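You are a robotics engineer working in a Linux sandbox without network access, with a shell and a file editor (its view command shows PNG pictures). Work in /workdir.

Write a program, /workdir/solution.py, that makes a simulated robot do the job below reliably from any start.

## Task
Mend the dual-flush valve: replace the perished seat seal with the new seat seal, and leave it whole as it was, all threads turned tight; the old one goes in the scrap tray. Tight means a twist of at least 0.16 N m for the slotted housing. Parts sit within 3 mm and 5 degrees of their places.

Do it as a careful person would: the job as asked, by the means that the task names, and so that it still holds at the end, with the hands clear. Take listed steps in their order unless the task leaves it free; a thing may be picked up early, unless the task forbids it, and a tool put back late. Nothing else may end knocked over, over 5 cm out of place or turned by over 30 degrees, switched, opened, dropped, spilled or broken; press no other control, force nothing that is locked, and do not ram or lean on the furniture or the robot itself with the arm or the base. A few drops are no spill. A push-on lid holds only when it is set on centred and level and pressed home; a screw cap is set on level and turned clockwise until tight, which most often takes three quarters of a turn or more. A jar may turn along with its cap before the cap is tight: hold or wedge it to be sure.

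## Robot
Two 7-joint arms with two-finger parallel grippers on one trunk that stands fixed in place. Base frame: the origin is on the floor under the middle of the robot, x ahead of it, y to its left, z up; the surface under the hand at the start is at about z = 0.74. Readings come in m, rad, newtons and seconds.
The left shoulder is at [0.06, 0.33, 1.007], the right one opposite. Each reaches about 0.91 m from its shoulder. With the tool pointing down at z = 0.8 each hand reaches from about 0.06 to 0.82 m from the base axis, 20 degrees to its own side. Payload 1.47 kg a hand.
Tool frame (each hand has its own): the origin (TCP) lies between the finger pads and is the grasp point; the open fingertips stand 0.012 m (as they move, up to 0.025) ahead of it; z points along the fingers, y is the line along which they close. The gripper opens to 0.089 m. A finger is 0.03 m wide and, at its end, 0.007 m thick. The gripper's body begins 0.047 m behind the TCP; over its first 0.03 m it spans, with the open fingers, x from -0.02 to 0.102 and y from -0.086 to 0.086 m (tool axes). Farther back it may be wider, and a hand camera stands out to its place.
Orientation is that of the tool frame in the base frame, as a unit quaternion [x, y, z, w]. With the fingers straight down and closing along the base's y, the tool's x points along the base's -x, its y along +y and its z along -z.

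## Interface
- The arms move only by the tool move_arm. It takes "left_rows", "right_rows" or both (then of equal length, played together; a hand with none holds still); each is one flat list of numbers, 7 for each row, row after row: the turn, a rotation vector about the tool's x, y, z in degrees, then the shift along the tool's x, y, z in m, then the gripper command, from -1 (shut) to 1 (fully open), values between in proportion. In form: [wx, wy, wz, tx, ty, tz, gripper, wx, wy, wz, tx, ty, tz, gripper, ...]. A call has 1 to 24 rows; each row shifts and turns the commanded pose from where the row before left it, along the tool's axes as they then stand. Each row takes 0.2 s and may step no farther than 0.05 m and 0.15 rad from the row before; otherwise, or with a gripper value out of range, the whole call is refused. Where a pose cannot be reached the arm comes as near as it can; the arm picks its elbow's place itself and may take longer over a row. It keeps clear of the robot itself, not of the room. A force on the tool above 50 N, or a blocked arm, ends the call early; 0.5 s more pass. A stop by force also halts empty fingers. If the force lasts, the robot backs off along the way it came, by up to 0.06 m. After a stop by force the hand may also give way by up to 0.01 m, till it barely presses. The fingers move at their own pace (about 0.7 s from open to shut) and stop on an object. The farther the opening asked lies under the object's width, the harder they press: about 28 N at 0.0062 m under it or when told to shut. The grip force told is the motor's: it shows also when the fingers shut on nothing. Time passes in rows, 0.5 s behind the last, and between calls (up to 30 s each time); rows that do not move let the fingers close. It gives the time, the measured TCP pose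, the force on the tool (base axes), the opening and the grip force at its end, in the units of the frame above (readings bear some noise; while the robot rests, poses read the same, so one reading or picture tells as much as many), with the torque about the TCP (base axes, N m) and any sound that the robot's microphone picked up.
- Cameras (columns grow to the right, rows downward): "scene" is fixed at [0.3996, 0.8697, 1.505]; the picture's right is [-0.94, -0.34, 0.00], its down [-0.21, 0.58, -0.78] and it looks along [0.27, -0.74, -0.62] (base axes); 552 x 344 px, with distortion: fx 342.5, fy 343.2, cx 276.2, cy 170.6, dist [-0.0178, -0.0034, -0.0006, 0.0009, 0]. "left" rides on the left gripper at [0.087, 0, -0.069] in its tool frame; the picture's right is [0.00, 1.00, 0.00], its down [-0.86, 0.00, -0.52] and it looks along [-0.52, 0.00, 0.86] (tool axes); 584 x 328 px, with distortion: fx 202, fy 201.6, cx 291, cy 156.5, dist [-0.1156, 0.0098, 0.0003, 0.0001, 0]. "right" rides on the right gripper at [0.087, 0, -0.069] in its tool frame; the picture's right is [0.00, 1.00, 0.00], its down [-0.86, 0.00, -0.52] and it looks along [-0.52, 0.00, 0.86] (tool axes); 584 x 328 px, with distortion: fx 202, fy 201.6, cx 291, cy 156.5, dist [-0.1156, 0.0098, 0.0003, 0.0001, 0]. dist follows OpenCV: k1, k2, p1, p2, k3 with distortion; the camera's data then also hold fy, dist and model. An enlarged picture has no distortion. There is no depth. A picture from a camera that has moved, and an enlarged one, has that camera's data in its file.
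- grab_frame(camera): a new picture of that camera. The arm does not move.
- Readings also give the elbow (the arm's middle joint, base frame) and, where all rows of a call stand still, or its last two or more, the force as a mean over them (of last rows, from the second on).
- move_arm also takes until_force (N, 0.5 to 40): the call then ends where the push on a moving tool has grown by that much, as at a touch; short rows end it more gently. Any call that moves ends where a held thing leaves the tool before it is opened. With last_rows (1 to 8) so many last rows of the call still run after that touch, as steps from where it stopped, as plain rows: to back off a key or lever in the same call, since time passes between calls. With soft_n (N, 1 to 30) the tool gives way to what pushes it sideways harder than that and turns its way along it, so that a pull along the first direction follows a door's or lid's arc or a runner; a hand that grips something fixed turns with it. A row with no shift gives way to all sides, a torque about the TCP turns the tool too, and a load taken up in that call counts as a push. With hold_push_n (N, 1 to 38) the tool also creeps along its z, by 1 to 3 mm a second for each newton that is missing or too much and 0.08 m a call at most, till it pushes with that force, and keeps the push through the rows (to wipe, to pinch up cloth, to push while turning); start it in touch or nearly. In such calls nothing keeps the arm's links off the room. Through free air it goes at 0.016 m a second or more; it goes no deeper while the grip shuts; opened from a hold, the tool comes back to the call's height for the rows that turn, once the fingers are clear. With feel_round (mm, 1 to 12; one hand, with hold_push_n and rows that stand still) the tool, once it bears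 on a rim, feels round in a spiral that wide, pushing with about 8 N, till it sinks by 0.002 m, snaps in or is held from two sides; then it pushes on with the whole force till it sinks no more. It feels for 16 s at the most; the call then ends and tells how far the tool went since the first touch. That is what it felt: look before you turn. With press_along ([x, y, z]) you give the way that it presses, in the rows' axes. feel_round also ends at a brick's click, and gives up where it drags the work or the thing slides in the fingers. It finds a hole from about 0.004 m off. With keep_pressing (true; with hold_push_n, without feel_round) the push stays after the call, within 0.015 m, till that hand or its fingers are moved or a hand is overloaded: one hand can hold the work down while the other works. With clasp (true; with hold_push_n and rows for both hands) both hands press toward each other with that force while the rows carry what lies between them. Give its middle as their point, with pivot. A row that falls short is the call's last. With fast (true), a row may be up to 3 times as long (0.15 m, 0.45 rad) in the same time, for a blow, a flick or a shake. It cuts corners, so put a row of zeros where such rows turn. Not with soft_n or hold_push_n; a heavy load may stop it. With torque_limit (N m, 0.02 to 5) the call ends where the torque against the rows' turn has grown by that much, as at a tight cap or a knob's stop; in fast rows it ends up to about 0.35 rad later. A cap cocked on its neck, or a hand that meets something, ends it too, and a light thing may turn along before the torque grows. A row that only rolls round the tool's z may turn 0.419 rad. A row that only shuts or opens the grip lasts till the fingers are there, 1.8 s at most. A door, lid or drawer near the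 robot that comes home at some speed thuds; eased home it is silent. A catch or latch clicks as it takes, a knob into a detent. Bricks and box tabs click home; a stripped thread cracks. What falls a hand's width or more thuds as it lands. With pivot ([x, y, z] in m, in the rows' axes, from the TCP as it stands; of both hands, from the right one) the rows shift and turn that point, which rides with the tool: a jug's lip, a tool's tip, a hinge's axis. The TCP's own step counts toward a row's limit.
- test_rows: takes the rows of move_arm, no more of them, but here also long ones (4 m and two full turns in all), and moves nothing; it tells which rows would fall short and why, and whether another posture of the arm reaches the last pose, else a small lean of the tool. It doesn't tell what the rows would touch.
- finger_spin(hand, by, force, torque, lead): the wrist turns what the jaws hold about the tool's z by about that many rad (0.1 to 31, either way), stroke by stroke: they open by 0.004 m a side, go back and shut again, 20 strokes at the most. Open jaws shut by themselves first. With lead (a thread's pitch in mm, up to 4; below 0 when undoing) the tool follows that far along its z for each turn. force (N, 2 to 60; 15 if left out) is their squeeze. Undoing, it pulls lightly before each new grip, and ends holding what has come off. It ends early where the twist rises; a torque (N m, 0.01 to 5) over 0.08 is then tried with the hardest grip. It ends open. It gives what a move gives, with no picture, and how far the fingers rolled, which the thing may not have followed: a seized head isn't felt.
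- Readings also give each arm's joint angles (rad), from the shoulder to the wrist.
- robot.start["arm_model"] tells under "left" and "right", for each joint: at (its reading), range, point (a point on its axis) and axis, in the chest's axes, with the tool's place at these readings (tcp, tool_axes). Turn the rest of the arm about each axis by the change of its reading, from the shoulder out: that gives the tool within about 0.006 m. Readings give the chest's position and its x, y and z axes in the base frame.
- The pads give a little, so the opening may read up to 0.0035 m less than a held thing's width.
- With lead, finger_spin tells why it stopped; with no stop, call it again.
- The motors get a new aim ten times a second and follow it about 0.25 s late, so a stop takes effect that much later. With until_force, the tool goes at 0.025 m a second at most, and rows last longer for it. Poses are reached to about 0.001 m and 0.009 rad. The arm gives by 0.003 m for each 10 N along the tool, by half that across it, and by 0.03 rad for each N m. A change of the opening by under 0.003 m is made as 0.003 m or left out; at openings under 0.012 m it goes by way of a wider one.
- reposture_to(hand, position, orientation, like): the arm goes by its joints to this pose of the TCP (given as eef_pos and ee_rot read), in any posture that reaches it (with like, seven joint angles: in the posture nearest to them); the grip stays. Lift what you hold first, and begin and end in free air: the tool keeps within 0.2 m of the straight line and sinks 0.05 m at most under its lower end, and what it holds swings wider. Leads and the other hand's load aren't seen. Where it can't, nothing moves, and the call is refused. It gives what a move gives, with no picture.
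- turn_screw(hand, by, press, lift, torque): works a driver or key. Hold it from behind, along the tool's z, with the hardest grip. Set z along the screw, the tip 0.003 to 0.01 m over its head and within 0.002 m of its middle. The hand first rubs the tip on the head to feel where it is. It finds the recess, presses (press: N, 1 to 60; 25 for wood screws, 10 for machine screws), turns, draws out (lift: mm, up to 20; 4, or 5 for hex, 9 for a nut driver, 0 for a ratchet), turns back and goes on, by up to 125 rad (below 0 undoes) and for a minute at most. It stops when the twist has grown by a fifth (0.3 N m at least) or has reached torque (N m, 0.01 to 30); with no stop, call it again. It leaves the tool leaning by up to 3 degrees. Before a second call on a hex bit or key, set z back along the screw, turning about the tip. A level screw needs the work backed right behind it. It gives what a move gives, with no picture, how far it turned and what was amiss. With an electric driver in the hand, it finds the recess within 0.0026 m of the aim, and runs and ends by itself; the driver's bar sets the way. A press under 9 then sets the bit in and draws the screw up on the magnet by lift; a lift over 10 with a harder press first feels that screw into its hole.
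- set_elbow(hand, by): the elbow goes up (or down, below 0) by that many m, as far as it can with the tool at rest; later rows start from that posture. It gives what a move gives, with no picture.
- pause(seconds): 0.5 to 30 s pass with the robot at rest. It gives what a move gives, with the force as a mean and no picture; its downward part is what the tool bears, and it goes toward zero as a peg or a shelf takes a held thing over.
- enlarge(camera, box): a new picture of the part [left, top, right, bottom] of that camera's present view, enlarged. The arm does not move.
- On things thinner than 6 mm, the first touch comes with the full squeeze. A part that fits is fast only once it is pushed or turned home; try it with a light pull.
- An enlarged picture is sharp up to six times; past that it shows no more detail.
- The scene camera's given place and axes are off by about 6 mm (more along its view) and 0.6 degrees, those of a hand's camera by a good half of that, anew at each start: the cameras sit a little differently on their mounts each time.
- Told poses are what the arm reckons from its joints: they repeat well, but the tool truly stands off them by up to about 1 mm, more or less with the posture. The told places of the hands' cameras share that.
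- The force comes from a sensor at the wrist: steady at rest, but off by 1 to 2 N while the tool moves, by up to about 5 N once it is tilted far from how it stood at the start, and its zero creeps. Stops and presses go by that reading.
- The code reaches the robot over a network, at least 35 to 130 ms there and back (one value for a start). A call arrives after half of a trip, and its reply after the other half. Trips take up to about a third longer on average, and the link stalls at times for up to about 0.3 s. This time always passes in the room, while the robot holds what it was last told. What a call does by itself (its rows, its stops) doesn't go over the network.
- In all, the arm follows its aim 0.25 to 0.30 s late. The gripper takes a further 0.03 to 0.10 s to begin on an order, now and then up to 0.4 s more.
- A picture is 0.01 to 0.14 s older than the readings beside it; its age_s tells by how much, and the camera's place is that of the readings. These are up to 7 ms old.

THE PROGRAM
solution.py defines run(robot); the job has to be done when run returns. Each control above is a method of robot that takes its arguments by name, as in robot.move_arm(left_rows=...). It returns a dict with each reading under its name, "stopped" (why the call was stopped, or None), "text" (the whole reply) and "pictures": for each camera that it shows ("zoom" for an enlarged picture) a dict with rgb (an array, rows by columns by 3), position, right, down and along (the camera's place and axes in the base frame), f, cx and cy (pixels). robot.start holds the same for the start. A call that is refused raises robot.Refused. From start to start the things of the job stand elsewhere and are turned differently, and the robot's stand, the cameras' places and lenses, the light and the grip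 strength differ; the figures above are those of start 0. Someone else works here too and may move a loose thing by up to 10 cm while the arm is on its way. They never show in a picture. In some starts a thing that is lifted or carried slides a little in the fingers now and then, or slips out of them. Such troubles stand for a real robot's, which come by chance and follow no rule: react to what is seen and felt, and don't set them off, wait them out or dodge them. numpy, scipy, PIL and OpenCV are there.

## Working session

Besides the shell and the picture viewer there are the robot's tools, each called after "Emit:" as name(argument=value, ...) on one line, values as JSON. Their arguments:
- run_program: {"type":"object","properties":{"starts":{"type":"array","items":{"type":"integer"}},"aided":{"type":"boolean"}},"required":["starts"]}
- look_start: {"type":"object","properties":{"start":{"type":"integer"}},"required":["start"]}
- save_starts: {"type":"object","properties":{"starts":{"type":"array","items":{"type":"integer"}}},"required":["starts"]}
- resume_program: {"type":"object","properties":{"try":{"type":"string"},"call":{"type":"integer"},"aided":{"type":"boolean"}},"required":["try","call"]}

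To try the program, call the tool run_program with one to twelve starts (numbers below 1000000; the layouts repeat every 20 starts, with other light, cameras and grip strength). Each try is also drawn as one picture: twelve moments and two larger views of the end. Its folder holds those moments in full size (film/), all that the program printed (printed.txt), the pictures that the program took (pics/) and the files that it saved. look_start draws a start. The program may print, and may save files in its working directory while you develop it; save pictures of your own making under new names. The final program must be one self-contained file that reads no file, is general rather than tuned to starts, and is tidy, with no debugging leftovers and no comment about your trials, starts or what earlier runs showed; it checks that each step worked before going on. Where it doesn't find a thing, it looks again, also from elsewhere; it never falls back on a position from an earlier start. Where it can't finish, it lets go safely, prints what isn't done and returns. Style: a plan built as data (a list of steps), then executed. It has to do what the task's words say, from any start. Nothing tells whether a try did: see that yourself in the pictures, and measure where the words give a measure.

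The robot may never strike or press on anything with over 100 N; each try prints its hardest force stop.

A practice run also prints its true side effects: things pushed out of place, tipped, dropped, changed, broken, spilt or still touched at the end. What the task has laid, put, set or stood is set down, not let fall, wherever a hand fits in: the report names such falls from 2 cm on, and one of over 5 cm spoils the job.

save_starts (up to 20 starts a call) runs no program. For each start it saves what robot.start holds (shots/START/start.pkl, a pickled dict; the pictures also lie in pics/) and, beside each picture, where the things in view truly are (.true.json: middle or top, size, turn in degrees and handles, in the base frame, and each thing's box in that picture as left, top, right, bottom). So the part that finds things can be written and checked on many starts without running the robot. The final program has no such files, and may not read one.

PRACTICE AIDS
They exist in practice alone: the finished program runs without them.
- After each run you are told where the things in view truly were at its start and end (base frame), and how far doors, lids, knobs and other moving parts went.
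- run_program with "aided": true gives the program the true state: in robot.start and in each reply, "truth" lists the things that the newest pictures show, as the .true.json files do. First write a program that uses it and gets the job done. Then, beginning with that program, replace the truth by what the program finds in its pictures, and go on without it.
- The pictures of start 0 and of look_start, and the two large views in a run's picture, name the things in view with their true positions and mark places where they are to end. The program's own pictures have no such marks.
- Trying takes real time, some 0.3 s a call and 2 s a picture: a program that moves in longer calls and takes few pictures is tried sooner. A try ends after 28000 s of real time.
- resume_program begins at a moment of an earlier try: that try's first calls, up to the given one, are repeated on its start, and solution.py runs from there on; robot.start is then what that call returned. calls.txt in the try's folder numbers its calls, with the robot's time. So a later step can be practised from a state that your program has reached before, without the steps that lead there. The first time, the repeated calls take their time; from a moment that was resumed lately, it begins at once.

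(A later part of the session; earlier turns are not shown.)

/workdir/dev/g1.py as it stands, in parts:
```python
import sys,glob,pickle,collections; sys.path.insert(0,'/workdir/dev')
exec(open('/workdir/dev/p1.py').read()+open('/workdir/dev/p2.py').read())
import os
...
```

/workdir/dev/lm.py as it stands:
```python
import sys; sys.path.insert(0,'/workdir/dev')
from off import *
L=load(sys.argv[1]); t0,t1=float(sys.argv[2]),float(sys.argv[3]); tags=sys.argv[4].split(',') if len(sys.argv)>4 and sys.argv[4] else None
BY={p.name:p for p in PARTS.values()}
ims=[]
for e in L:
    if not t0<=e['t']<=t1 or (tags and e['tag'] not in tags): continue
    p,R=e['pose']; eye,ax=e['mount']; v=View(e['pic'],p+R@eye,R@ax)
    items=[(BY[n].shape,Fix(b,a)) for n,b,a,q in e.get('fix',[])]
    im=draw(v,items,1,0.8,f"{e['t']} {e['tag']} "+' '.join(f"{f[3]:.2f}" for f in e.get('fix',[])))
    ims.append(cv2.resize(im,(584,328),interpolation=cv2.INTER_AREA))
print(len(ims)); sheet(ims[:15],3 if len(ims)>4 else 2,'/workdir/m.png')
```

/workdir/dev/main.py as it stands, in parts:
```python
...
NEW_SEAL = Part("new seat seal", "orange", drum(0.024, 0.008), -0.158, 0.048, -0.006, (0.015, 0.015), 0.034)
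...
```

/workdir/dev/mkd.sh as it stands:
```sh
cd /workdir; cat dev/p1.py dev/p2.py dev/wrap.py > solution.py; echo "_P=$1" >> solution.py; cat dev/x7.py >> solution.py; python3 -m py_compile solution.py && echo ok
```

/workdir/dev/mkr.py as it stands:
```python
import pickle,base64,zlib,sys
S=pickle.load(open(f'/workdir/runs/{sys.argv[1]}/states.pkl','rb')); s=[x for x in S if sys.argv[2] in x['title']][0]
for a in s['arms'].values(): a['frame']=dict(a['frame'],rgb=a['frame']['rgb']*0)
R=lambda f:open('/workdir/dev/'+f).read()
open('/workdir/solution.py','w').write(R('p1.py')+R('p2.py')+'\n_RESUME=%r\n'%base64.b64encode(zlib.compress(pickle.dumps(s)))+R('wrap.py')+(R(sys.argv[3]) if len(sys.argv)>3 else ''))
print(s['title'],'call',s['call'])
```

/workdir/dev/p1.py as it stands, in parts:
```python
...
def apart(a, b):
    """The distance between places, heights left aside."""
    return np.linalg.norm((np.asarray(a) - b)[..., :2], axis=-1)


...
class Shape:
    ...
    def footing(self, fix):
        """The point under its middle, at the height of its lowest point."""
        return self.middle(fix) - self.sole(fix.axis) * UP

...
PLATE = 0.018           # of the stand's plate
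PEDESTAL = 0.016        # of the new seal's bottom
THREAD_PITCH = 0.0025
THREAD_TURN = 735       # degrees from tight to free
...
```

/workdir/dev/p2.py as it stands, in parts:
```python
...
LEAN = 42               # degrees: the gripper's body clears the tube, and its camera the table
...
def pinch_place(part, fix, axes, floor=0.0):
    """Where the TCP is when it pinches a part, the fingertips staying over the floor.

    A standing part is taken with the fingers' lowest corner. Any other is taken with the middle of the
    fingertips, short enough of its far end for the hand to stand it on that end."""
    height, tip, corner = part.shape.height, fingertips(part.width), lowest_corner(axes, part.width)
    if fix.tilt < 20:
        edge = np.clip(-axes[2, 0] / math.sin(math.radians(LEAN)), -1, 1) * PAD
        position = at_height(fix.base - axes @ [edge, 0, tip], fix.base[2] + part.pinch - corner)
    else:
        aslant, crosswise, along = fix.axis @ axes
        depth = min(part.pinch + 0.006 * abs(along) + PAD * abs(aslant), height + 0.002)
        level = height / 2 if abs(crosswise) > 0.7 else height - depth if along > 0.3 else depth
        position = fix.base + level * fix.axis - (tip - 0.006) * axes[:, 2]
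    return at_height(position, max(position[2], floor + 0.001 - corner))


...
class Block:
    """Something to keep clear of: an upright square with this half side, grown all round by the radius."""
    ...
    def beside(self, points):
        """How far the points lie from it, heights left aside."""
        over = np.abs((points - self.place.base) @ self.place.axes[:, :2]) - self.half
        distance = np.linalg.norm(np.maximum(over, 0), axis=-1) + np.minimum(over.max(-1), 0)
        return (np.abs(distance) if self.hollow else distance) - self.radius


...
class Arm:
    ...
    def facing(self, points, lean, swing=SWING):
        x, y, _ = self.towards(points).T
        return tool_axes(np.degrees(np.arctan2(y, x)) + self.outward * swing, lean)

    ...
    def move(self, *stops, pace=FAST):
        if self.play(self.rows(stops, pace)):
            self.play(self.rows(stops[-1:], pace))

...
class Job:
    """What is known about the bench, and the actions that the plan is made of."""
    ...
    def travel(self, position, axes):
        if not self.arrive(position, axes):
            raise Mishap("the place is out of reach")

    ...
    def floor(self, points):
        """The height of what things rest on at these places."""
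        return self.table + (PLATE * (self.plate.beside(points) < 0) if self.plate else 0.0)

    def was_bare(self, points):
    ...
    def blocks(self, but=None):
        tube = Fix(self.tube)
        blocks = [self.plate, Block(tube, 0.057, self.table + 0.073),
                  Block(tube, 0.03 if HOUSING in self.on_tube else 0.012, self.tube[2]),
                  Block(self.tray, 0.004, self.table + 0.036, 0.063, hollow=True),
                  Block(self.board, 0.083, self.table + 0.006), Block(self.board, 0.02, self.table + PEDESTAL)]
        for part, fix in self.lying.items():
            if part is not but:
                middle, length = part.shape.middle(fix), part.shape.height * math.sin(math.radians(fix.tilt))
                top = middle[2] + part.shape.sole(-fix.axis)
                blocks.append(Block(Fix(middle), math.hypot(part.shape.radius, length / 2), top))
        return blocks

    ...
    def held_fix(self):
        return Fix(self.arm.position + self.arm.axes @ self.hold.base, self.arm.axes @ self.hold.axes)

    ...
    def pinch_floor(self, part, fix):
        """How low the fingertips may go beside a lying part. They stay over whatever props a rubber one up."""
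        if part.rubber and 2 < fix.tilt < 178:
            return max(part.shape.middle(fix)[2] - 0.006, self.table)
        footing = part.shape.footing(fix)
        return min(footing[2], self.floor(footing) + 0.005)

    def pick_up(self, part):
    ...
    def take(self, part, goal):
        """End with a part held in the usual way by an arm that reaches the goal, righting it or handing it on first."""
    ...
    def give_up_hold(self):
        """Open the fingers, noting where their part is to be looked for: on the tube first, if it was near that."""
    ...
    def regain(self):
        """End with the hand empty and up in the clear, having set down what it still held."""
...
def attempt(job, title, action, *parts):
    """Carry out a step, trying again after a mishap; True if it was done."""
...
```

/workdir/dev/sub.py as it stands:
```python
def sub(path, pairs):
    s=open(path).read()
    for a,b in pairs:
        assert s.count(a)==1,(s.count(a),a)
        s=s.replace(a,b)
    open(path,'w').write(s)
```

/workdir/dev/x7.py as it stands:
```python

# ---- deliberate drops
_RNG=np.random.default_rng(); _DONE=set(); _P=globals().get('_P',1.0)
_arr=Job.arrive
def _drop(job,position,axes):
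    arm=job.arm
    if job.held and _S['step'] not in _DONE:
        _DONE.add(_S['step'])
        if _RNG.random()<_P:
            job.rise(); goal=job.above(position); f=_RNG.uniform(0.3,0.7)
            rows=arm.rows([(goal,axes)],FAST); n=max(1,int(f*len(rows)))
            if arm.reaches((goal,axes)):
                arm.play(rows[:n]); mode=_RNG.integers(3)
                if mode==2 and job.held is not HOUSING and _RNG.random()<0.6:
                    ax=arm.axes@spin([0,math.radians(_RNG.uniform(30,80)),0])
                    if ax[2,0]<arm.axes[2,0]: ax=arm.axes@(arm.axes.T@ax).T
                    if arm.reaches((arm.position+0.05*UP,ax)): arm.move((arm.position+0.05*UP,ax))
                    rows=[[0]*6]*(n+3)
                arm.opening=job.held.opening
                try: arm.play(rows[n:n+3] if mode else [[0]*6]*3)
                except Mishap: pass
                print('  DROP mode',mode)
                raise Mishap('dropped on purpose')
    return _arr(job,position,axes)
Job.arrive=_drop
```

```bash
cd /workdir; awk '/# fit the new seal/,/# fit the lift/' runs/039_start15/dev.txt | grep -v "^  spot" | cut -c1-170; awk '/# fit the new seal/,/# fit the lift/' runs/040_start74/dev.txt | grep -v "^  spot" | cut -c1-170; python3 dev/lm.py 039_start15 305 345
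```

```text
# fit the new seal t=307.0 call=201
  exam new seat  t=309.6 q=0.90 tilt=0.0 err=[0.1, 0.4, -0.0] T=0 yaw=-109.0
  choose right pick at [0.   0.25] d 0.77 lean 42 swing 8 room 83.1 cost 0.0 spent 1
  near new seat  t=318.7 q=1.00 tilt=0.0 err=[-0.3, 0.3, 0.1] T=0 yaw=-109.0
  hand new seat  t=324.4 q=0.86 tilt=2.0 err=[-2.0, 1.1, -2.2] T=0 yaw=-109.0
     slide [-0.5, 0.1, 0.8] gap 0.0428 gf 23.5
   ! t=329.6 ['heard: thud']
  DROP mode 0
Trouble while trying to fit the new seal: dropped on purpose
  LOSS new seat seal t 332.2 hand at [0.001 0.178 0.287] now (array([-0.037,  0.128,  0.008]), 169) True
  mouth g=0.85 q=0.76 shift [0.8, -0.1, 0.0] err [1.0, 0.6, 0.1]
  exam new seat  t=338.7 q=0.85 tilt=11.0 err=[-0.8, -0.8, 2.5] T=169 yaw=16.0
  choose right pick at [-0.04  0.13] d 0.67 lean 42 swing 16 room 1.1 cost 0.004 spent 1
  near new seat  t=348.5 q=0.97 tilt=10.6 err=[-1.1, 0.4, 0.5] T=169 yaw=16.0
  hand new seat  t=355.4 q=0.52 tilt=2.3 err=[-5.9, 0.2, 3.4] T=164 yaw=11.0
     slide [-1.9, 0.0, -2.1] gap 0.0365 gf 6.3
  hand new seat  t=361.5 q=0.54 tilt=0.8 err=[-5.5, 0.7, 3.5] T=164 yaw=0.0
     slide [-1.9, 0.0, -2.1] gap 0.0365 gf 5.7
  tubeseen g=0.91 q=0.75 shift [-0.2, -0.1, -1.2] err [0.0, 0.7, -1.0]
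  entry stops 1 right True
Trouble while trying to fit the new seal: the new seat seal catches on its way down
  LOSS new seat seal t 373.1 hand at [-0.002 -0.001  0.232] now (array([ 0.004, -0.001,  0.234]), 163) True
  hand new seat  t=377.6 q=0.48 tilt=0.8 err=[-6.2, -0.2, 2.7] T=164 yaw=-1.0
     slide [-2.1, -0.0, -3.7] gap 0.0365 gf 5.6
  choose right lay at [-0.32  0.4 ] d 0.7 lean 43 swing 16 room 41.1 cost 0.051 spent 1
  mouth g=0.86 q=0.73 shift [0.4, -0.1, 0.0] err [0.6, 0.6, 0.1]
  exam new seat  t=404.4 q=0.85 tilt=0.0 err=[0.1, 1.0, -0.2] T=180 yaw=43.0
  choose right pick at [-0.32  0.4 ] d 0.7 lean 42 swing 16 room 43.9 cost 0.0 spent 1
  near new seat  t=413.8 q=0.98 tilt=0.0 err=[-0.0, 0.8, -0.3] T=180 yaw=43.0
  hand new seat  t=419.8 q=0.98 tilt=1.5 err=[-2.8, -0.4, -4.5] T=180 yaw=41.0
     slide [-1.0, -0.2, -7.8] gap 0.0365 gf 5.0
  hand new seat  t=428.6 q=0.89 tilt=1.6 err=[0.7, 0.2, 0.5] T=180 yaw=-3.0
     slide [-0.8, -0.2, -7.9] gap 0.0365 gf 5.9
  tubeseen g=1.00 q=0.91 shift [-0.2, 0.1, -0.4] err [0.1, 0.9, -0.3]
  entry stops 0 right True
  down 3.3 [0.2 0.1 2.6] stops 0
  seat new seat  t=450.1 q=0.86 tilt=0.1 err=[1.2, 1.0, 0.1] T=180 yaw=-4.0
     level -0.0
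# fit the lift disc t=450.1 call=306
10
```

View /workdir/m.png

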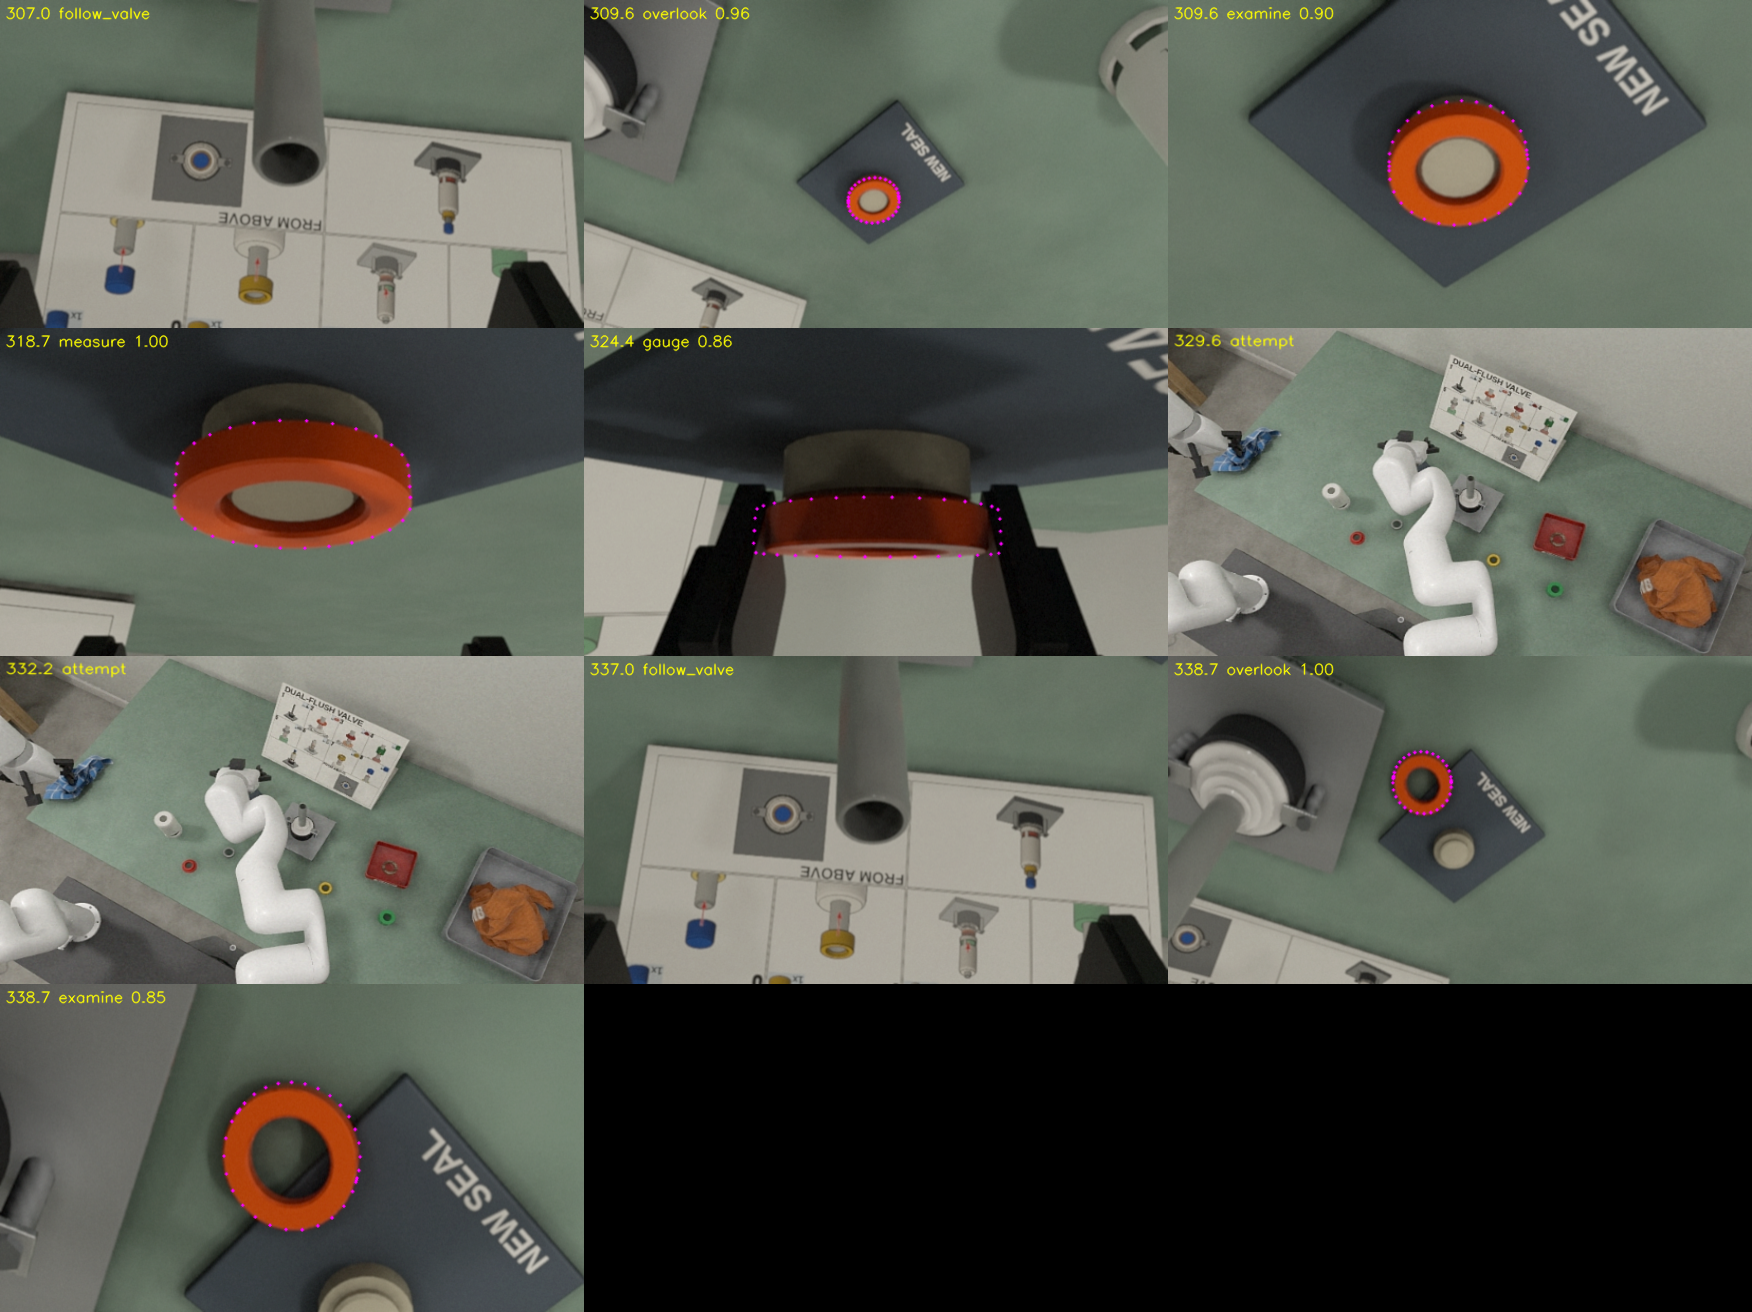

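```bash
cd /workdir; cat > dev/z1.py <<'E'

# ---- drop the new seal on its pedestal again and again (on purpose)
_RNG=np.random.default_rng()
def _take(job): job.take(NEW_SEAL,job.tube)
def _run(robot):
    job=Job(robot); _S['job']=job
    for k in range(24):
        t0=_S['t']; ok=attempt(job,f'trial {k}',_take); robot.grab_frame(camera='scene'); b=_T['new seal board']
        print('RESULT',k,ok,round(_S['t']-t0),'board',b['centre'],b['yaw'],b['tilt'],'gap',job.arm.gap,'tilt',job.held and round(job.held_fix().tilt))
        if not ok: break
        a=math.radians(b['yaw'])
        if k==0: off=(job.board.base-b['centre'])[:2]@[[math.cos(a),-math.sin(a)],[math.sin(a),math.cos(a)]]
        ped=np.append(np.array(b['centre'][:2])+np.array([[math.cos(a),-math.sin(a)],[math.sin(a),math.cos(a)]])@off,job.table)
        r=_RNG.choice([0.002,0.004,0.007,0.011,0.016]); th=_RNG.uniform(0,6.28)
        goal=ped+[r*math.cos(th),r*math.sin(th),_RNG.choice([0.035,0.06,0.1])]
        axes=job.arm.facing(ped,LEAN); p=goal-axes@job.hold.base
        try:
            job.travel(p,axes); job.arm.move((p,axes)); job.give_up_hold(); job.regain()
        except Mishap as m: print('Trouble (test)',m); job.regain()
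E
python3 dev/mkr.py 048_start113 "fit the new seal" z1.py
```

```text
fit the new seal call 208
```

Emit:
resume_program(try="048_start113", call=208, aided=true)

```text
start 113: the program ran to its end; ended at 3172 s after 2244 calls; force stops 0; side effects: dv seal on the floor; picture: runs/050_start113/film.png
truly, at the start (base frame, m): new seat seal middle [0.723, 0.448, 0.76], turned -121.0 degrees; stop collar middle [0.71, 0.16, 0.934], turned -90.0 degrees; slotted housing middle [0.71, 0.16, 0.865], turned -90.0 degrees; top cap middle [0.71, 0.16, 0.974], turned -90.0 degrees; scrap top [0.703, -0.156, 0.744], turned -112.0 degrees
truly, at the end (base frame, m): lift disc middle [0.531, 0.42, 0.748], turned -64.0 degrees; half-flush float middle [0.47, -0.12, 0.76], turned -123.0 degrees; ballast ring middle [0.552, 0.321, 0.746], turned -76.0 degrees; stop collar middle [0.57, 0.0, 0.749], turned -108.0 degrees; slotted housing middle [0.49, 0.541, 0.8], turned -37.0 degrees; top cap middle [0.53, 0.16, 0.751], turned -95.0 degrees; perished seat seal middle [0.695, -0.158, 0.748], turned -112.0 degrees; scrap top [0.703, -0.155, 0.744], turned -112.0 degrees; repair stand middle [0.71, 0.16, 0.859], turned -90.0 degrees; dual-flush valve leaflet middle [0.958, 0.288, 0.873], turned -78.0 degrees; new seal board middle [0.726, 0.455, 0.75], turned -122.0 degrees; scrap tray middle [0.703, -0.155, 0.757], turned -112.0 degrees
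Trouble while trying to trial 18: the new seat seal is nowhere to be seen
Trouble while trying to trial 18: the new seat seal is nowhere to be seen
Trouble while trying to trial 18: the new seat seal is nowhere to be seen
Trouble while trying to trial 18: the new seat seal is nowhere to be seen
Trouble while trying to trial 18: the new seat seal is nowhere to be seen
Trouble while trying to trial 18: the new seat seal is nowhere to be seen
Trouble while trying to trial 18: the new seat seal is nowhere to be seen
Trouble while trying to trial 18: the new seat seal is nowhere to be seen
```

```bash
cd /workdir; grep "RESULT\|Trouble\|  near\|LOSS" runs/050_start113/dev.txt | cut -c1-150 | head -90
```

```text
  near new seat  t=334.0 q=0.96 tilt=0.0 err=[0.8, -0.3, -0.0] T=0 yaw=-121.0
RESULT 0 True 340 board [0.714, 0.452, 0.75] -121.0 0 gap 0.0363 tilt 2
  near new seat  t=369.2 q=0.79 tilt=26.7 err=[-0.2, -0.3, 2.4] T=26 yaw=-122.0 ax=127
Trouble while trying to trial 1: stopped in row 1 (left hand): the held thing left the tool; the commanded pose is now the measured one
  LOSS new seat seal t 378.5 hand at [0.007 0.295 0.068] now (array([0.006, 0.277, 0.02 ]), 26) True
  near new seat  t=400.9 q=0.82 tilt=24.8 err=[-2.0, 0.7, 1.1] T=26 yaw=-104.0 ax=-127
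Trouble while trying to trial 1: the fingers missed the new seat seal
  near new seat  t=426.1 q=0.68 tilt=23.7 err=[-3.1, -0.4, 1.8] T=26 yaw=-106.0 ax=-129
Trouble while trying to trial 1: the fingers missed the new seat seal
  near new seat  t=536.4 q=0.67 tilt=25.4 err=[2.1, 0.4, -1.4] T=25 yaw=-112.0 ax=-115
  near new seat  t=575.8 q=0.96 tilt=0.0 err=[0.4, -0.3, 0.0] T=0 yaw=134.0
RESULT 1 True 228 board [0.717, 0.453, 0.75] -121.0 0 gap 0.0363 tilt 2
  near new seat  t=613.0 q=0.83 tilt=23.6 err=[-1.8, 0.1, 0.9] T=25 yaw=-148.0 ax=167
  near new seat  t=669.7 q=0.62 tilt=24.3 err=[-4.0, -1.0, 3.7] T=25 yaw=-150.0 ax=150
Trouble while trying to trial 2: the fingers missed the new seat seal
  near new seat  t=698.5 q=0.71 tilt=24.0 err=[-1.9, -0.1, 0.4] T=25 yaw=-152.0 ax=163
Trouble while trying to trial 2: the fingers missed the new seat seal
  near new seat  t=755.2 q=0.93 tilt=25.2 err=[-0.3, -0.4, 0.7] T=26 yaw=-159.0 ax=147
Trouble while trying to trial 2: the fingers missed the new seat seal
  near new seat  t=872.7 q=0.88 tilt=26.5 err=[2.3, 0.3, -1.5] T=26 yaw=-160.0 ax=179
Trouble while trying to trial 2: the fingers missed the new seat seal
  near new seat  t=1000.2 q=0.97 tilt=23.6 err=[-0.1, 0.2, -2.5] T=25 yaw=-162.0 ax=144
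  near new seat  t=1041.9 q=0.96 tilt=0.0 err=[0.4, -0.5, -0.3] T=0 yaw=31.0
RESULT 2 True 448 board [0.719, 0.459, 0.75] -121.0 0 gap 0.0363 tilt 2
  near new seat  t=1079.4 q=0.60 tilt=0.0 err=[13.8, 2.3, -6.9] T=179 yaw=-41.0
RESULT 3 True 20 board [0.72, 0.461, 0.75] -121.0 0 gap 0.0363 tilt 0
  near new seat  t=1111.9 q=0.91 tilt=0.0 err=[2.1, -0.5, -0.7] T=0 yaw=167.0
RESULT 4 True 18 board [0.72, 0.462, 0.75] -121.0 0 gap 0.0363 tilt 2
  near new seat  t=1146.8 NONE true=([0.728, 0.464, 0.761], 19) seen=True
Trouble while trying to trial 5: the new seat seal isn't where it seemed to be
  near new seat  t=1169.1 q=0.78 tilt=17.9 err=[20.6, -3.6, -7.3] T=19 yaw=166.0 ax=99
  near new seat  t=1227.9 q=0.81 tilt=23.1 err=[9.5, -1.1, -4.3] T=24 yaw=163.0 ax=107
  near new seat  t=1267.0 q=1.00 tilt=0.0 err=[0.6, -0.5, 0.0] T=0 yaw=47.0
RESULT 5 True 139 board [0.719, 0.458, 0.75] -121.0 0 gap 0.0363 tilt 2
  near new seat  t=1301.2 q=0.95 tilt=0.0 err=[1.6, -0.4, -0.7] T=180 yaw=68.0
RESULT 6 True 18 board [0.718, 0.459, 0.75] -121.0 0 gap 0.0363 tilt 2
  near new seat  t=1337.3 q=0.89 tilt=25.3 err=[2.1, 0.6, -1.4] T=155 yaw=59.0 ax=95
Trouble while trying to trial 7: stopped in row 1 (left hand): the held thing left the tool; the commanded pose is now the measured one
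  LOSS new seat seal t 1346.7 hand at [0.013 0.312 0.064] now (array([0.017, 0.308, 0.02 ]), 155) True
  near new seat  t=1368.3 q=0.87 tilt=24.9 err=[5.9, 0.8, -3.6] T=155 yaw=35.0 ax=42
  near new seat  t=1409.1 q=0.96 tilt=0.0 err=[0.2, -0.5, -0.1] T=180 yaw=-52.0
RESULT 7 True 90 board [0.707, 0.463, 0.75] -119.0 0 gap 0.0359 tilt 2
  near new seat  t=1454.6 q=0.85 tilt=27.0 err=[2.2, -0.1, -1.4] T=154 yaw=30.0 ax=148
Trouble while trying to trial 8: the fingers missed the new seat seal
  near new seat  t=1483.1 q=0.89 tilt=22.3 err=[-0.5, -0.2, -2.6] T=155 yaw=25.0 ax=116
Trouble while trying to trial 8: stopped in row 3 (left hand): the held thing left the tool; the commanded pose is now the measured one
  LOSS new seat seal t 1494.7 hand at [0.003 0.309 0.184] now (array([0.009, 0.311, 0.02 ]), 154) True
  near new seat  t=1520.2 q=0.92 tilt=25.8 err=[6.1, -0.8, -3.2] T=154 yaw=1.0 ax=76
  near new seat  t=1559.8 q=1.00 tilt=0.0 err=[0.8, -0.2, -0.2] T=180 yaw=-106.0
RESULT 8 True 134 board [0.707, 0.464, 0.75] -119.0 0 gap 0.0363 tilt 2
  near new seat  t=1597.1 q=0.96 tilt=23.4 err=[0.4, -0.8, -2.2] T=154 yaw=-26.0 ax=-66
  near new seat  t=1638.5 q=1.00 tilt=0.0 err=[0.7, -0.6, -0.2] T=180 yaw=-124.0
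RESULT 9 True 62 board [0.708, 0.464, 0.75] -119.0 0 gap 0.0363 tilt 1
  near new seat  t=1685.6 q=0.83 tilt=24.7 err=[0.2, 0.5, 0.5] T=155 yaw=-71.0 ax=108
Trouble while trying to trial 10: the fingers missed the new seat seal
  near new seat  t=1714.5 q=0.92 tilt=26.2 err=[2.5, 0.4, -1.1] T=154 yaw=-66.0 ax=78
  near new seat  t=1758.0 q=0.98 tilt=0.0 err=[-0.1, -0.0, -0.3] T=180 yaw=-165.0
RESULT 10 True 102 board [0.714, 0.465, 0.75] -121.0 0 gap 0.0363 tilt 2
  near new seat  t=1795.3 q=0.66 tilt=25.6 err=[3.3, 0.5, -3.0] T=158 yaw=-95.0 ax=-159
  near new seat  t=1836.7 q=1.00 tilt=0.0 err=[0.2, 0.1, -0.1] T=180 yaw=-167.0
RESULT 11 True 58 board [0.712, 0.467, 0.75] -121.0 0 gap 0.0359 tilt 2
  near new seat  t=1872.2 q=0.89 tilt=26.1 err=[1.9, 0.1, -1.2] T=154 yaw=-96.0 ax=-59
Trouble while trying to trial 12: the fingers have caught more than the new seat seal
  near new seat  t=1909.0 q=0.90 tilt=25.8 err=[2.1, 0.2, -0.8] T=154 yaw=-88.0 ax=-59
  near new seat  t=1954.0 q=1.00 tilt=0.0 err=[0.5, 0.2, -0.0] T=180 yaw=-102.0
RESULT 12 True 99 board [0.713, 0.464, 0.75] -123.0 0 gap 0.0359 tilt 2
  near new seat  t=1988.4 q=0.92 tilt=0.0 err=[1.6, -0.4, -0.7] T=0 yaw=77.0
RESULT 13 True 19 board [0.712, 0.461, 0.75] -125.0 0 gap 0.0359 tilt 2
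  near new seat  t=2023.0 q=0.94 tilt=25.7 err=[2.2, 0.3, -0.9] T=25 yaw=81.0 ax=88
Trouble while trying to trial 14: stopped in row 13 (left hand): the held thing left the tool; the commanded pose is now the measured one
  LOSS new seat seal t 2045.6 hand at [-0.32  -0.401  0.091] now (array([-0.289, -0.386,  0.004]), 180) True
  near new seat  t=2068.4 q=1.00 tilt=0.0 err=[0.6, -0.6, -0.1] T=180 yaw=-122.0
RESULT 14 True 64 board [0.714, 0.463, 0.75] -122.0 0 gap 0.0359 tilt 2
  near new seat  t=2121.9 q=0.85 tilt=26.6 err=[1.0, -0.3, -0.7] T=154 yaw=-77.0 ax=-93
Trouble while trying to trial 15: the fingers missed the new seat seal
  near new seat  t=2151.2 q=0.98 tilt=23.1 err=[0.4, 0.2, -2.5] T=154 yaw=-77.0 ax=-68
  near new seat  t=2193.0 q=1.00 tilt=0.0 err=[0.4, 0.4, -0.1] T=180 yaw=-168.0
RESULT 15 True 105 board [0.728, 0.451, 0.75] -121.0 0 gap 0.0363 tilt 2
  near new seat  t=2228.3 q=0.71 tilt=25.4 err=[2.6, 0.0, -1.7] T=155 yaw=-120.0 ax=138
Trouble while trying to trial 16: stopped in row 1 (left hand): the held thing left the tool; the commanded pose is now the measured one
  LOSS new seat seal t 2237.2 hand at [0.017 0.294 0.064] now (array([0.013, 0.299, 0.02 ]), 155) True
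  near new seat  t=2261.1 q=0.74 tilt=26.0 err=[-0.9, 0.6, 2.1] T=155 yaw=-119.0 ax=134
  near new seat  t=2307.4 q=0.96 tilt=0.0 err=[216.3, -724.4, -16.0] T=155 yaw=-119.0
RESULT 16 True 96 board [0.726, 0.451, 0.75] -121.0 0 gap 0.0363 tilt 2
  near new seat  t=2344.1 q=0.59 tilt=25.3 err=[-4.4, -0.4, 3.1] T=155 yaw=-98.0 ax=164
Trouble while trying to trial 17: the fingers missed the new seat seal
  near new seat  t=2374.6 NONE true=([0.721, 0.453, 0.76], 155) seen=True
Trouble while trying to trial 17: the new seat seal isn't where it seemed to be
  near new seat  t=2474.2 q=0.67 tilt=27.4 err=[6.0, -0.6, -3.8] T=155 yaw=-103.0 ax=160
  near new seat  t=2514.0 q=1.00 tilt=0.0 err=[0.4, 0.2, -0.1] T=180 yaw=-140.0
```

```bash
cd /workdir; awk '/# trial 18/,0' runs/050_start113/dev.txt | grep -v "^  spot" | cut -c1-200 | head -12; awk '/# trial 17/,/# trial 18/' runs/050_start113/dev.txt | tail -4 | cut -c1-200;  awk '/# trial 2 /,/# trial 3/' runs/050_start113/dev.txt | grep -v "^  spot\|mouth" | cut -c1-170 | head -40
```

```text
# trial 18 t=2531.8 call=1659
  exam new seat  t=2538.7 q=0.14 tilt=90.0 err=[558.3, 1416.3, 755.7] T=90 yaw=-125.0 ax=147
Trouble while trying to trial 18: the new seat seal is nowhere to be seen
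  mouth g=0.76 q=0.89 shift [0.5, -0.3, -0.0] err [0.6, 0.1, -0.0]
  exam new seat  t=2623.4 q=0.35 tilt=0.0 err=[591.0, 1408.2, 734.8] T=90 yaw=-125.0
Trouble while trying to trial 18: the new seat seal is nowhere to be seen
  mouth g=0.75 q=0.84 shift [0.2, -0.4, -0.0] err [0.3, 0.0, -0.0]
  exam new seat  t=2708.4 q=0.35 tilt=0.0 err=[603.1, 1403.3, 734.9] T=90 yaw=-125.0
Trouble while trying to trial 18: the new seat seal is nowhere to be seen
  mouth g=0.79 q=0.87 shift [0.9, -0.2, -0.0] err [0.9, 0.3, -0.0]
  exam new seat  t=2780.2 q=0.35 tilt=0.0 err=[588.7, 1409.0, 734.9] T=90 yaw=-125.0
Trouble while trying to trial 18: the new seat seal is nowhere to be seen
Trouble (test) stopped in row 5 (left hand): the held thing left the tool; the commanded pose is now the measured one
  LOSS new seat seal t 2525.1 hand at [-0.324 -0.377  0.279] now (array([-1.215, -1.27 , -0.716]), 90) True
  mouth g=0.81 q=0.90 shift [0.9, -0.1, -0.0] err [1.0, 0.4, -0.0]
# trial 18 t=2531.8 call=1659
# trial 2 t=600.8 call=226
  exam new seat  t=603.3 q=0.85 tilt=19.9 err=[-6.9, -0.1, 6.3] T=25 yaw=-148.0 ax=162
  choose left pick at [-0.    0.29] d 0.66 lean 22 swing 17 room 87.6 cost 0.057 spent 1
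  near new seat  t=613.0 q=0.83 tilt=23.6 err=[-1.8, 0.1, 0.9] T=25 yaw=-148.0 ax=167
  closed gap 0.0344 [0.04, 0.68, -0.22, 1.79, -0.01, 0.32, -2.76]
  choose left lay at [-0.32 -0.16] d 0.47 lean 4 swing 16 room 74.0 cost 0.068 spent 1
  exam new seat  t=649.4 q=0.84 tilt=22.1 err=[-8.5, -0.1, 6.9] T=25 yaw=-150.0 ax=150
   ! t=649.4 ['test_rows', 'left hand would fall short: row 1, 2 (row 1: joint 7 at its end (1 is at the shoulder); short by 0.017 m and 0.157 rad; another posture of the
   ! t=656.3 ['reposture_to', '']
   ! t=656.3 ['test_rows', 'left hand would fall short: row 1, 2 (row 1: the arm is stretched; short by 0.083 m and 0.0 rad; another posture of the arm reaches the last p
   ! t=656.3 ['test_rows', 'left hand would fall short: row 1, 2 (row 1: the arm is stretched; short by 0.088 m and 0.279 rad; another posture of the arm reaches the last
   ! t=662.7 ['reposture_to', '']
  choose left pick at [-0.01  0.29] d 0.65 lean 22 swing -26 room 70.3 cost 0.053 spent 2
  near new seat  t=669.7 q=0.62 tilt=24.3 err=[-4.0, -1.0, 3.7] T=25 yaw=-150.0 ax=150
Trouble while trying to trial 2: the fingers missed the new seat seal
  exam new seat  t=688.4 q=0.84 tilt=17.0 err=[-7.0, 0.2, 6.4] T=25 yaw=-152.0 ax=167
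  choose left pick at [-0.01  0.29] d 0.66 lean 42 swing 6 room 43.4 cost 0.054 spent 3
  near new seat  t=698.5 q=0.71 tilt=24.0 err=[-1.9, -0.1, 0.4] T=25 yaw=-152.0 ax=163
Trouble while trying to trial 2: the fingers missed the new seat seal
  exam new seat  t=717.4 q=0.82 tilt=23.0 err=[-6.0, -0.0, 6.5] T=26 yaw=-159.0 ax=140
  exam new seat  t=729.9 NONE true=([0.717, 0.463, 0.76], 26) seen=True
  exam new seat  t=729.9 NONE true=([0.717, 0.463, 0.76], 26) seen=True
  exam new seat  t=742.4 NONE true=([0.717, 0.463, 0.76], 26) seen=True
  exam new seat  t=742.4 q=0.93 tilt=23.6 err=[3.9, 0.3, -7.2] T=26 yaw=-159.0 ax=151
  choose left pick at [0.   0.31] d 0.67 lean -48 swing 124 room 3.3 cost 0.053 spent 4
  near new seat  t=755.2 q=0.93 tilt=25.2 err=[-0.3, -0.4, 0.7] T=26 yaw=-159.0 ax=147
Trouble while trying to trial 2: the fingers missed the new seat seal
  exam new seat  t=774.5 q=0.99 tilt=24.7 err=[-4.8, 1.6, 6.1] T=26 yaw=-160.0 ax=-152
  exam new seat  t=786.1 NONE true=([0.716, 0.453, 0.76], 26) seen=True
  exam new seat  t=793.6 q=1.00 tilt=23.2 err=[1.8, 0.7, -6.1] T=26 yaw=-160.0 ax=-151
  exam new seat  t=801.1 NONE true=([0.716, 0.453, 0.76], 26) seen=True
  exam new seat  t=805.5 q=0.31 tilt=0.0 err=[246.0, -552.4, -1.3] T=26 yaw=-160.0
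   ! t=814.2 ['test_rows', 'left hand would fall short: row 1, 2 (row 1: joint 1 at its end (1 is at the shoulder); short by 0.058 m and 0.087 rad; another posture of the
   ! t=818.9 ['reposture_to', '']
  exam new seat  t=834.9 q=0.88 tilt=24.4 err=[15.3, 1.3, -9.4] T=26 yaw=-160.0 ax=-177
  exam new seat  t=846.1 q=0.71 tilt=27.4 err=[-29.4, -2.8, 15.1] T=26 yaw=-160.0 ax=167
  choose left pick at [-0.    0.29] d 0.66 lean 32 swing 18 room 3.4 cost 0.05 spent 5
  near new seat  t=872.7 q=0.88 tilt=26.5 err=[2.3, 0.3, -1.5] T=26 yaw=-160.0 ax=179
Trouble while trying to trial 2: the fingers missed the new seat seal
  exam new seat  t=890.1 q=0.88 tilt=23.1 err=[2.6, -2.2, -7.9] T=25 yaw=-162.0 ax=153
```

```bash
cd /workdir; python3 - <<'E'
import sys; sys.path.insert(0,'dev')
from sub import sub
sub('dev/p1.py',[('''PEDESTAL = 0.016        # of the new seal's bottom
''','''BOARD = 0.006           # of the board that the new seal comes on
PEDESTAL = 0.016        # of the new seal's bottom
''')])
sub('dev/p2.py',[
('''    if fix.tilt < 20:
        edge''','''    if fix.tilt < (35 if part.rubber else 20):
        edge'''),
('''        return self.table + (PLATE * (self.plate.beside(points) < 0) if self.plate else 0.0)
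''','''        if not self.plate:
            return self.table
        on_plate, on_board = self.plate.beside(points) < 0, apart(points, self.board.base) < 0.045
        return self.table + np.maximum(PLATE * on_plate, BOARD * on_board)
'''),
('''Block(self.board, 0.083, self.table + 0.006)''','''Block(self.board, 0.083, self.table + BOARD)'''),
('''        return min(footing[2], self.floor(footing) + 0.005)
''','''        return min(footing[2], max(self.floor(footing), self.table + 0.005))
'''),
])
E
sed -i 's/for k in range(24)/for k in range(20)/' dev/z1.py; python3 dev/mkr.py 048_start112 "fit the new seal" z1.py
```

```text
fit the new seal call 258
```

Emit:
resume_program(try="048_start112", call=258, aided=true)

```text
start 112: the program ran to its end; ended at 1728 s after 942 calls; force stops 0; side effects: dv worn was dropped, not set down; picture: runs/051_start112/film.png
truly, at the start (base frame, m): new seat seal middle [0.623, 0.573, 0.76], turned -108.0 degrees; stop collar middle [0.61, 0.26, 0.934], turned -90.0 degrees; slotted housing middle [0.61, 0.26, 0.865], turned -90.0 degrees; top cap middle [0.61, 0.26, 0.974], turned -90.0 degrees; scrap top [0.673, 0.004, 0.744], turned -80.0 degrees
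truly, at the end (base frame, m): new seat seal middle [0.606, 0.582, 0.759], turned 168.0 degrees; lift disc middle [0.492, -0.001, 0.748], turned -120.0 degrees; ballast ring middle [0.45, 0.58, 0.746], turned -50.0 degrees; stop collar middle [0.512, 0.442, 0.749], turned -70.0 degrees; slotted housing middle [0.35, -0.06, 0.8], turned -121.0 degrees; top cap middle [0.49, 0.099, 0.751], turned -111.0 degrees; perished seat seal middle [0.32, 0.021, 0.744], turned 51.0 degrees; scrap top [0.673, 0.003, 0.744], turned -80.0 degrees; repair stand middle [0.61, 0.26, 0.859], turned -90.0 degrees; dual-flush valve leaflet middle [0.876, 0.366, 0.873], turned -94.0 degrees; scrap tray middle [0.673, 0.003, 0.757], turned -80.0 degrees; new seal board middle [0.617, 0.579, 0.75], turned -106.0 degrees
Trouble while trying to trial 1: the fingers missed the new seat seal
Trouble while trying to trial 5: the fingers missed the new seat seal
Trouble while trying to trial 11: the new seat seal doesn't lie as it seemed to
Trouble while trying to trial 13: stopped in row 5 (left hand): the held thing left the tool; the commanded pose is now the measured one
```

```bash
cd /workdir; grep "RESULT\|Trouble\|  near\|LOSS" runs/051_start112/dev.txt | grep -v "tilt=0.0.*T=\(0\|180\) " | cut -c1-130 | head -90
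```

```text
RESULT 0 True 400 board [0.612, 0.578, 0.75] -108.0 0 gap 0.036 tilt 2
  near new seat  t=425.4 q=1.00 tilt=16.7 err=[0.6, 0.0, -0.1] T=17 yaw=-105.0 ax=162
Trouble while trying to trial 1: the fingers missed the new seat seal
  near new seat  t=454.8 q=0.94 tilt=23.9 err=[0.7, -0.3, -1.4] T=26 yaw=-108.0 ax=151
RESULT 1 True 89 board [0.614, 0.578, 0.75] -108.0 0 gap 0.0364 tilt 2
  near new seat  t=533.9 q=1.00 tilt=12.1 err=[-0.3, 0.2, 0.0] T=168 yaw=137.0
RESULT 2 True 20 board [0.612, 0.582, 0.75] -106.0 0 gap 0.0364 tilt 12
  near new seat  t=569.2 q=0.85 tilt=27.3 err=[0.9, -0.4, -0.6] T=154 yaw=156.0 ax=-178
RESULT 3 True 63 board [0.612, 0.582, 0.75] -106.0 0 gap 0.036 tilt 1
RESULT 4 True 18 board [0.613, 0.582, 0.75] -106.0 0 gap 0.0364 tilt 1
  near new seat  t=683.2 q=0.61 tilt=12.5 err=[-4.8, 1.2, 2.1] T=14 yaw=110.0
Trouble while trying to trial 5: the fingers missed the new seat seal
  near new seat  t=710.3 q=0.90 tilt=27.1 err=[0.9, 0.3, -0.4] T=26 yaw=101.0 ax=-68
RESULT 5 True 85 board [0.613, 0.582, 0.75] -106.0 0 gap 0.036 tilt 2
  near new seat  t=789.9 q=0.68 tilt=25.3 err=[-0.1, 0.1, 0.5] T=26 yaw=49.0 ax=-17
RESULT 6 True 65 board [0.613, 0.582, 0.75] -106.0 0 gap 0.036 tilt 1
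  near new seat  t=872.2 q=0.86 tilt=26.2 err=[1.0, -0.1, -0.8] T=25 yaw=71.0 ax=-68
RESULT 7 True 58 board [0.612, 0.584, 0.75] -105.0 0 gap 0.0364 tilt 2
RESULT 8 True 20 board [0.611, 0.584, 0.75] -105.0 0 gap 0.0356 tilt 2
  near new seat  t=986.4 q=0.88 tilt=28.4 err=[1.6, 0.3, -1.0] T=26 yaw=14.0 ax=-177
RESULT 9 True 63 board [0.611, 0.584, 0.75] -105.0 0 gap 0.0364 tilt 1
  near new seat  t=1066.7 q=1.00 tilt=10.5 err=[-0.3, 0.3, 0.8] T=170 yaw=-45.0
RESULT 10 True 18 board [0.619, 0.58, 0.75] -106.0 0 gap 0.0364 tilt 7
  near new seat  t=1100.8 q=1.00 tilt=25.4 err=[0.3, 0.2, 0.1] T=155 yaw=-38.0 ax=6
Trouble while trying to trial 11: the new seat seal doesn't lie as it seemed to
  near new seat  t=1120.8 q=0.71 tilt=24.4 err=[-0.4, 0.4, -0.0] T=155 yaw=-38.0 ax=5
RESULT 11 True 80 board [0.619, 0.58, 0.75] -106.0 0 gap 0.036 tilt 1
  near new seat  t=1196.9 q=1.00 tilt=14.4 err=[0.2, -0.1, 0.2] T=14 yaw=174.0
RESULT 12 True 18 board [0.618, 0.578, 0.75] -106.0 0 gap 0.0364 tilt 13
  near new seat  t=1229.3 q=0.71 tilt=27.8 err=[0.2, -0.4, -0.2] T=26 yaw=168.0 ax=71
Trouble while trying to trial 13: stopped in row 5 (left hand): the held thing left the tool; the commanded pose is now the measur
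  LOSS new seat seal t 1240.4 hand at [0.02  0.324 0.277] now (array([-0.003,  0.356,  0.009]), 180) True
RESULT 13 True 47 board [0.617, 0.578, 0.75] -106.0 0 gap 0.0364 tilt 2
  near new seat  t=1291.8 q=0.82 tilt=26.2 err=[0.6, 0.2, 0.1] T=154 yaw=-166.0 ax=-23
RESULT 14 True 58 board [0.617, 0.578, 0.75] -106.0 0 gap 0.0364 tilt 1
  near new seat  t=1370.1 q=0.96 tilt=24.0 err=[-0.0, 0.4, -1.0] T=154 yaw=-115.0 ax=142
RESULT 15 True 66 board [0.617, 0.579, 0.75] -106.0 0 gap 0.0364 tilt 1
  near new seat  t=1456.5 q=0.90 tilt=27.4 err=[0.5, 0.4, -0.7] T=154 yaw=-115.0 ax=-79
RESULT 16 True 61 board [0.617, 0.579, 0.75] -106.0 0 gap 0.036 tilt 2
RESULT 17 True 19 board [0.617, 0.579, 0.75] -106.0 0 gap 0.036 tilt 3
  near new seat  t=1567.6 q=0.96 tilt=25.4 err=[0.6, 0.5, -0.7] T=27 yaw=136.0 ax=121
RESULT 18 True 62 board [0.617, 0.579, 0.75] -106.0 0 gap 0.0356 tilt 2
  near new seat  t=1649.6 q=0.94 tilt=22.5 err=[1.2, -0.2, -0.9] T=26 yaw=143.0 ax=-42
RESULT 19 True 72 board [0.617, 0.578, 0.75] -106.0 0 gap 0.036 tilt 2
```

```bash
cd /workdir; sh dev/mkd.sh 0.25
```

```text
ok
```

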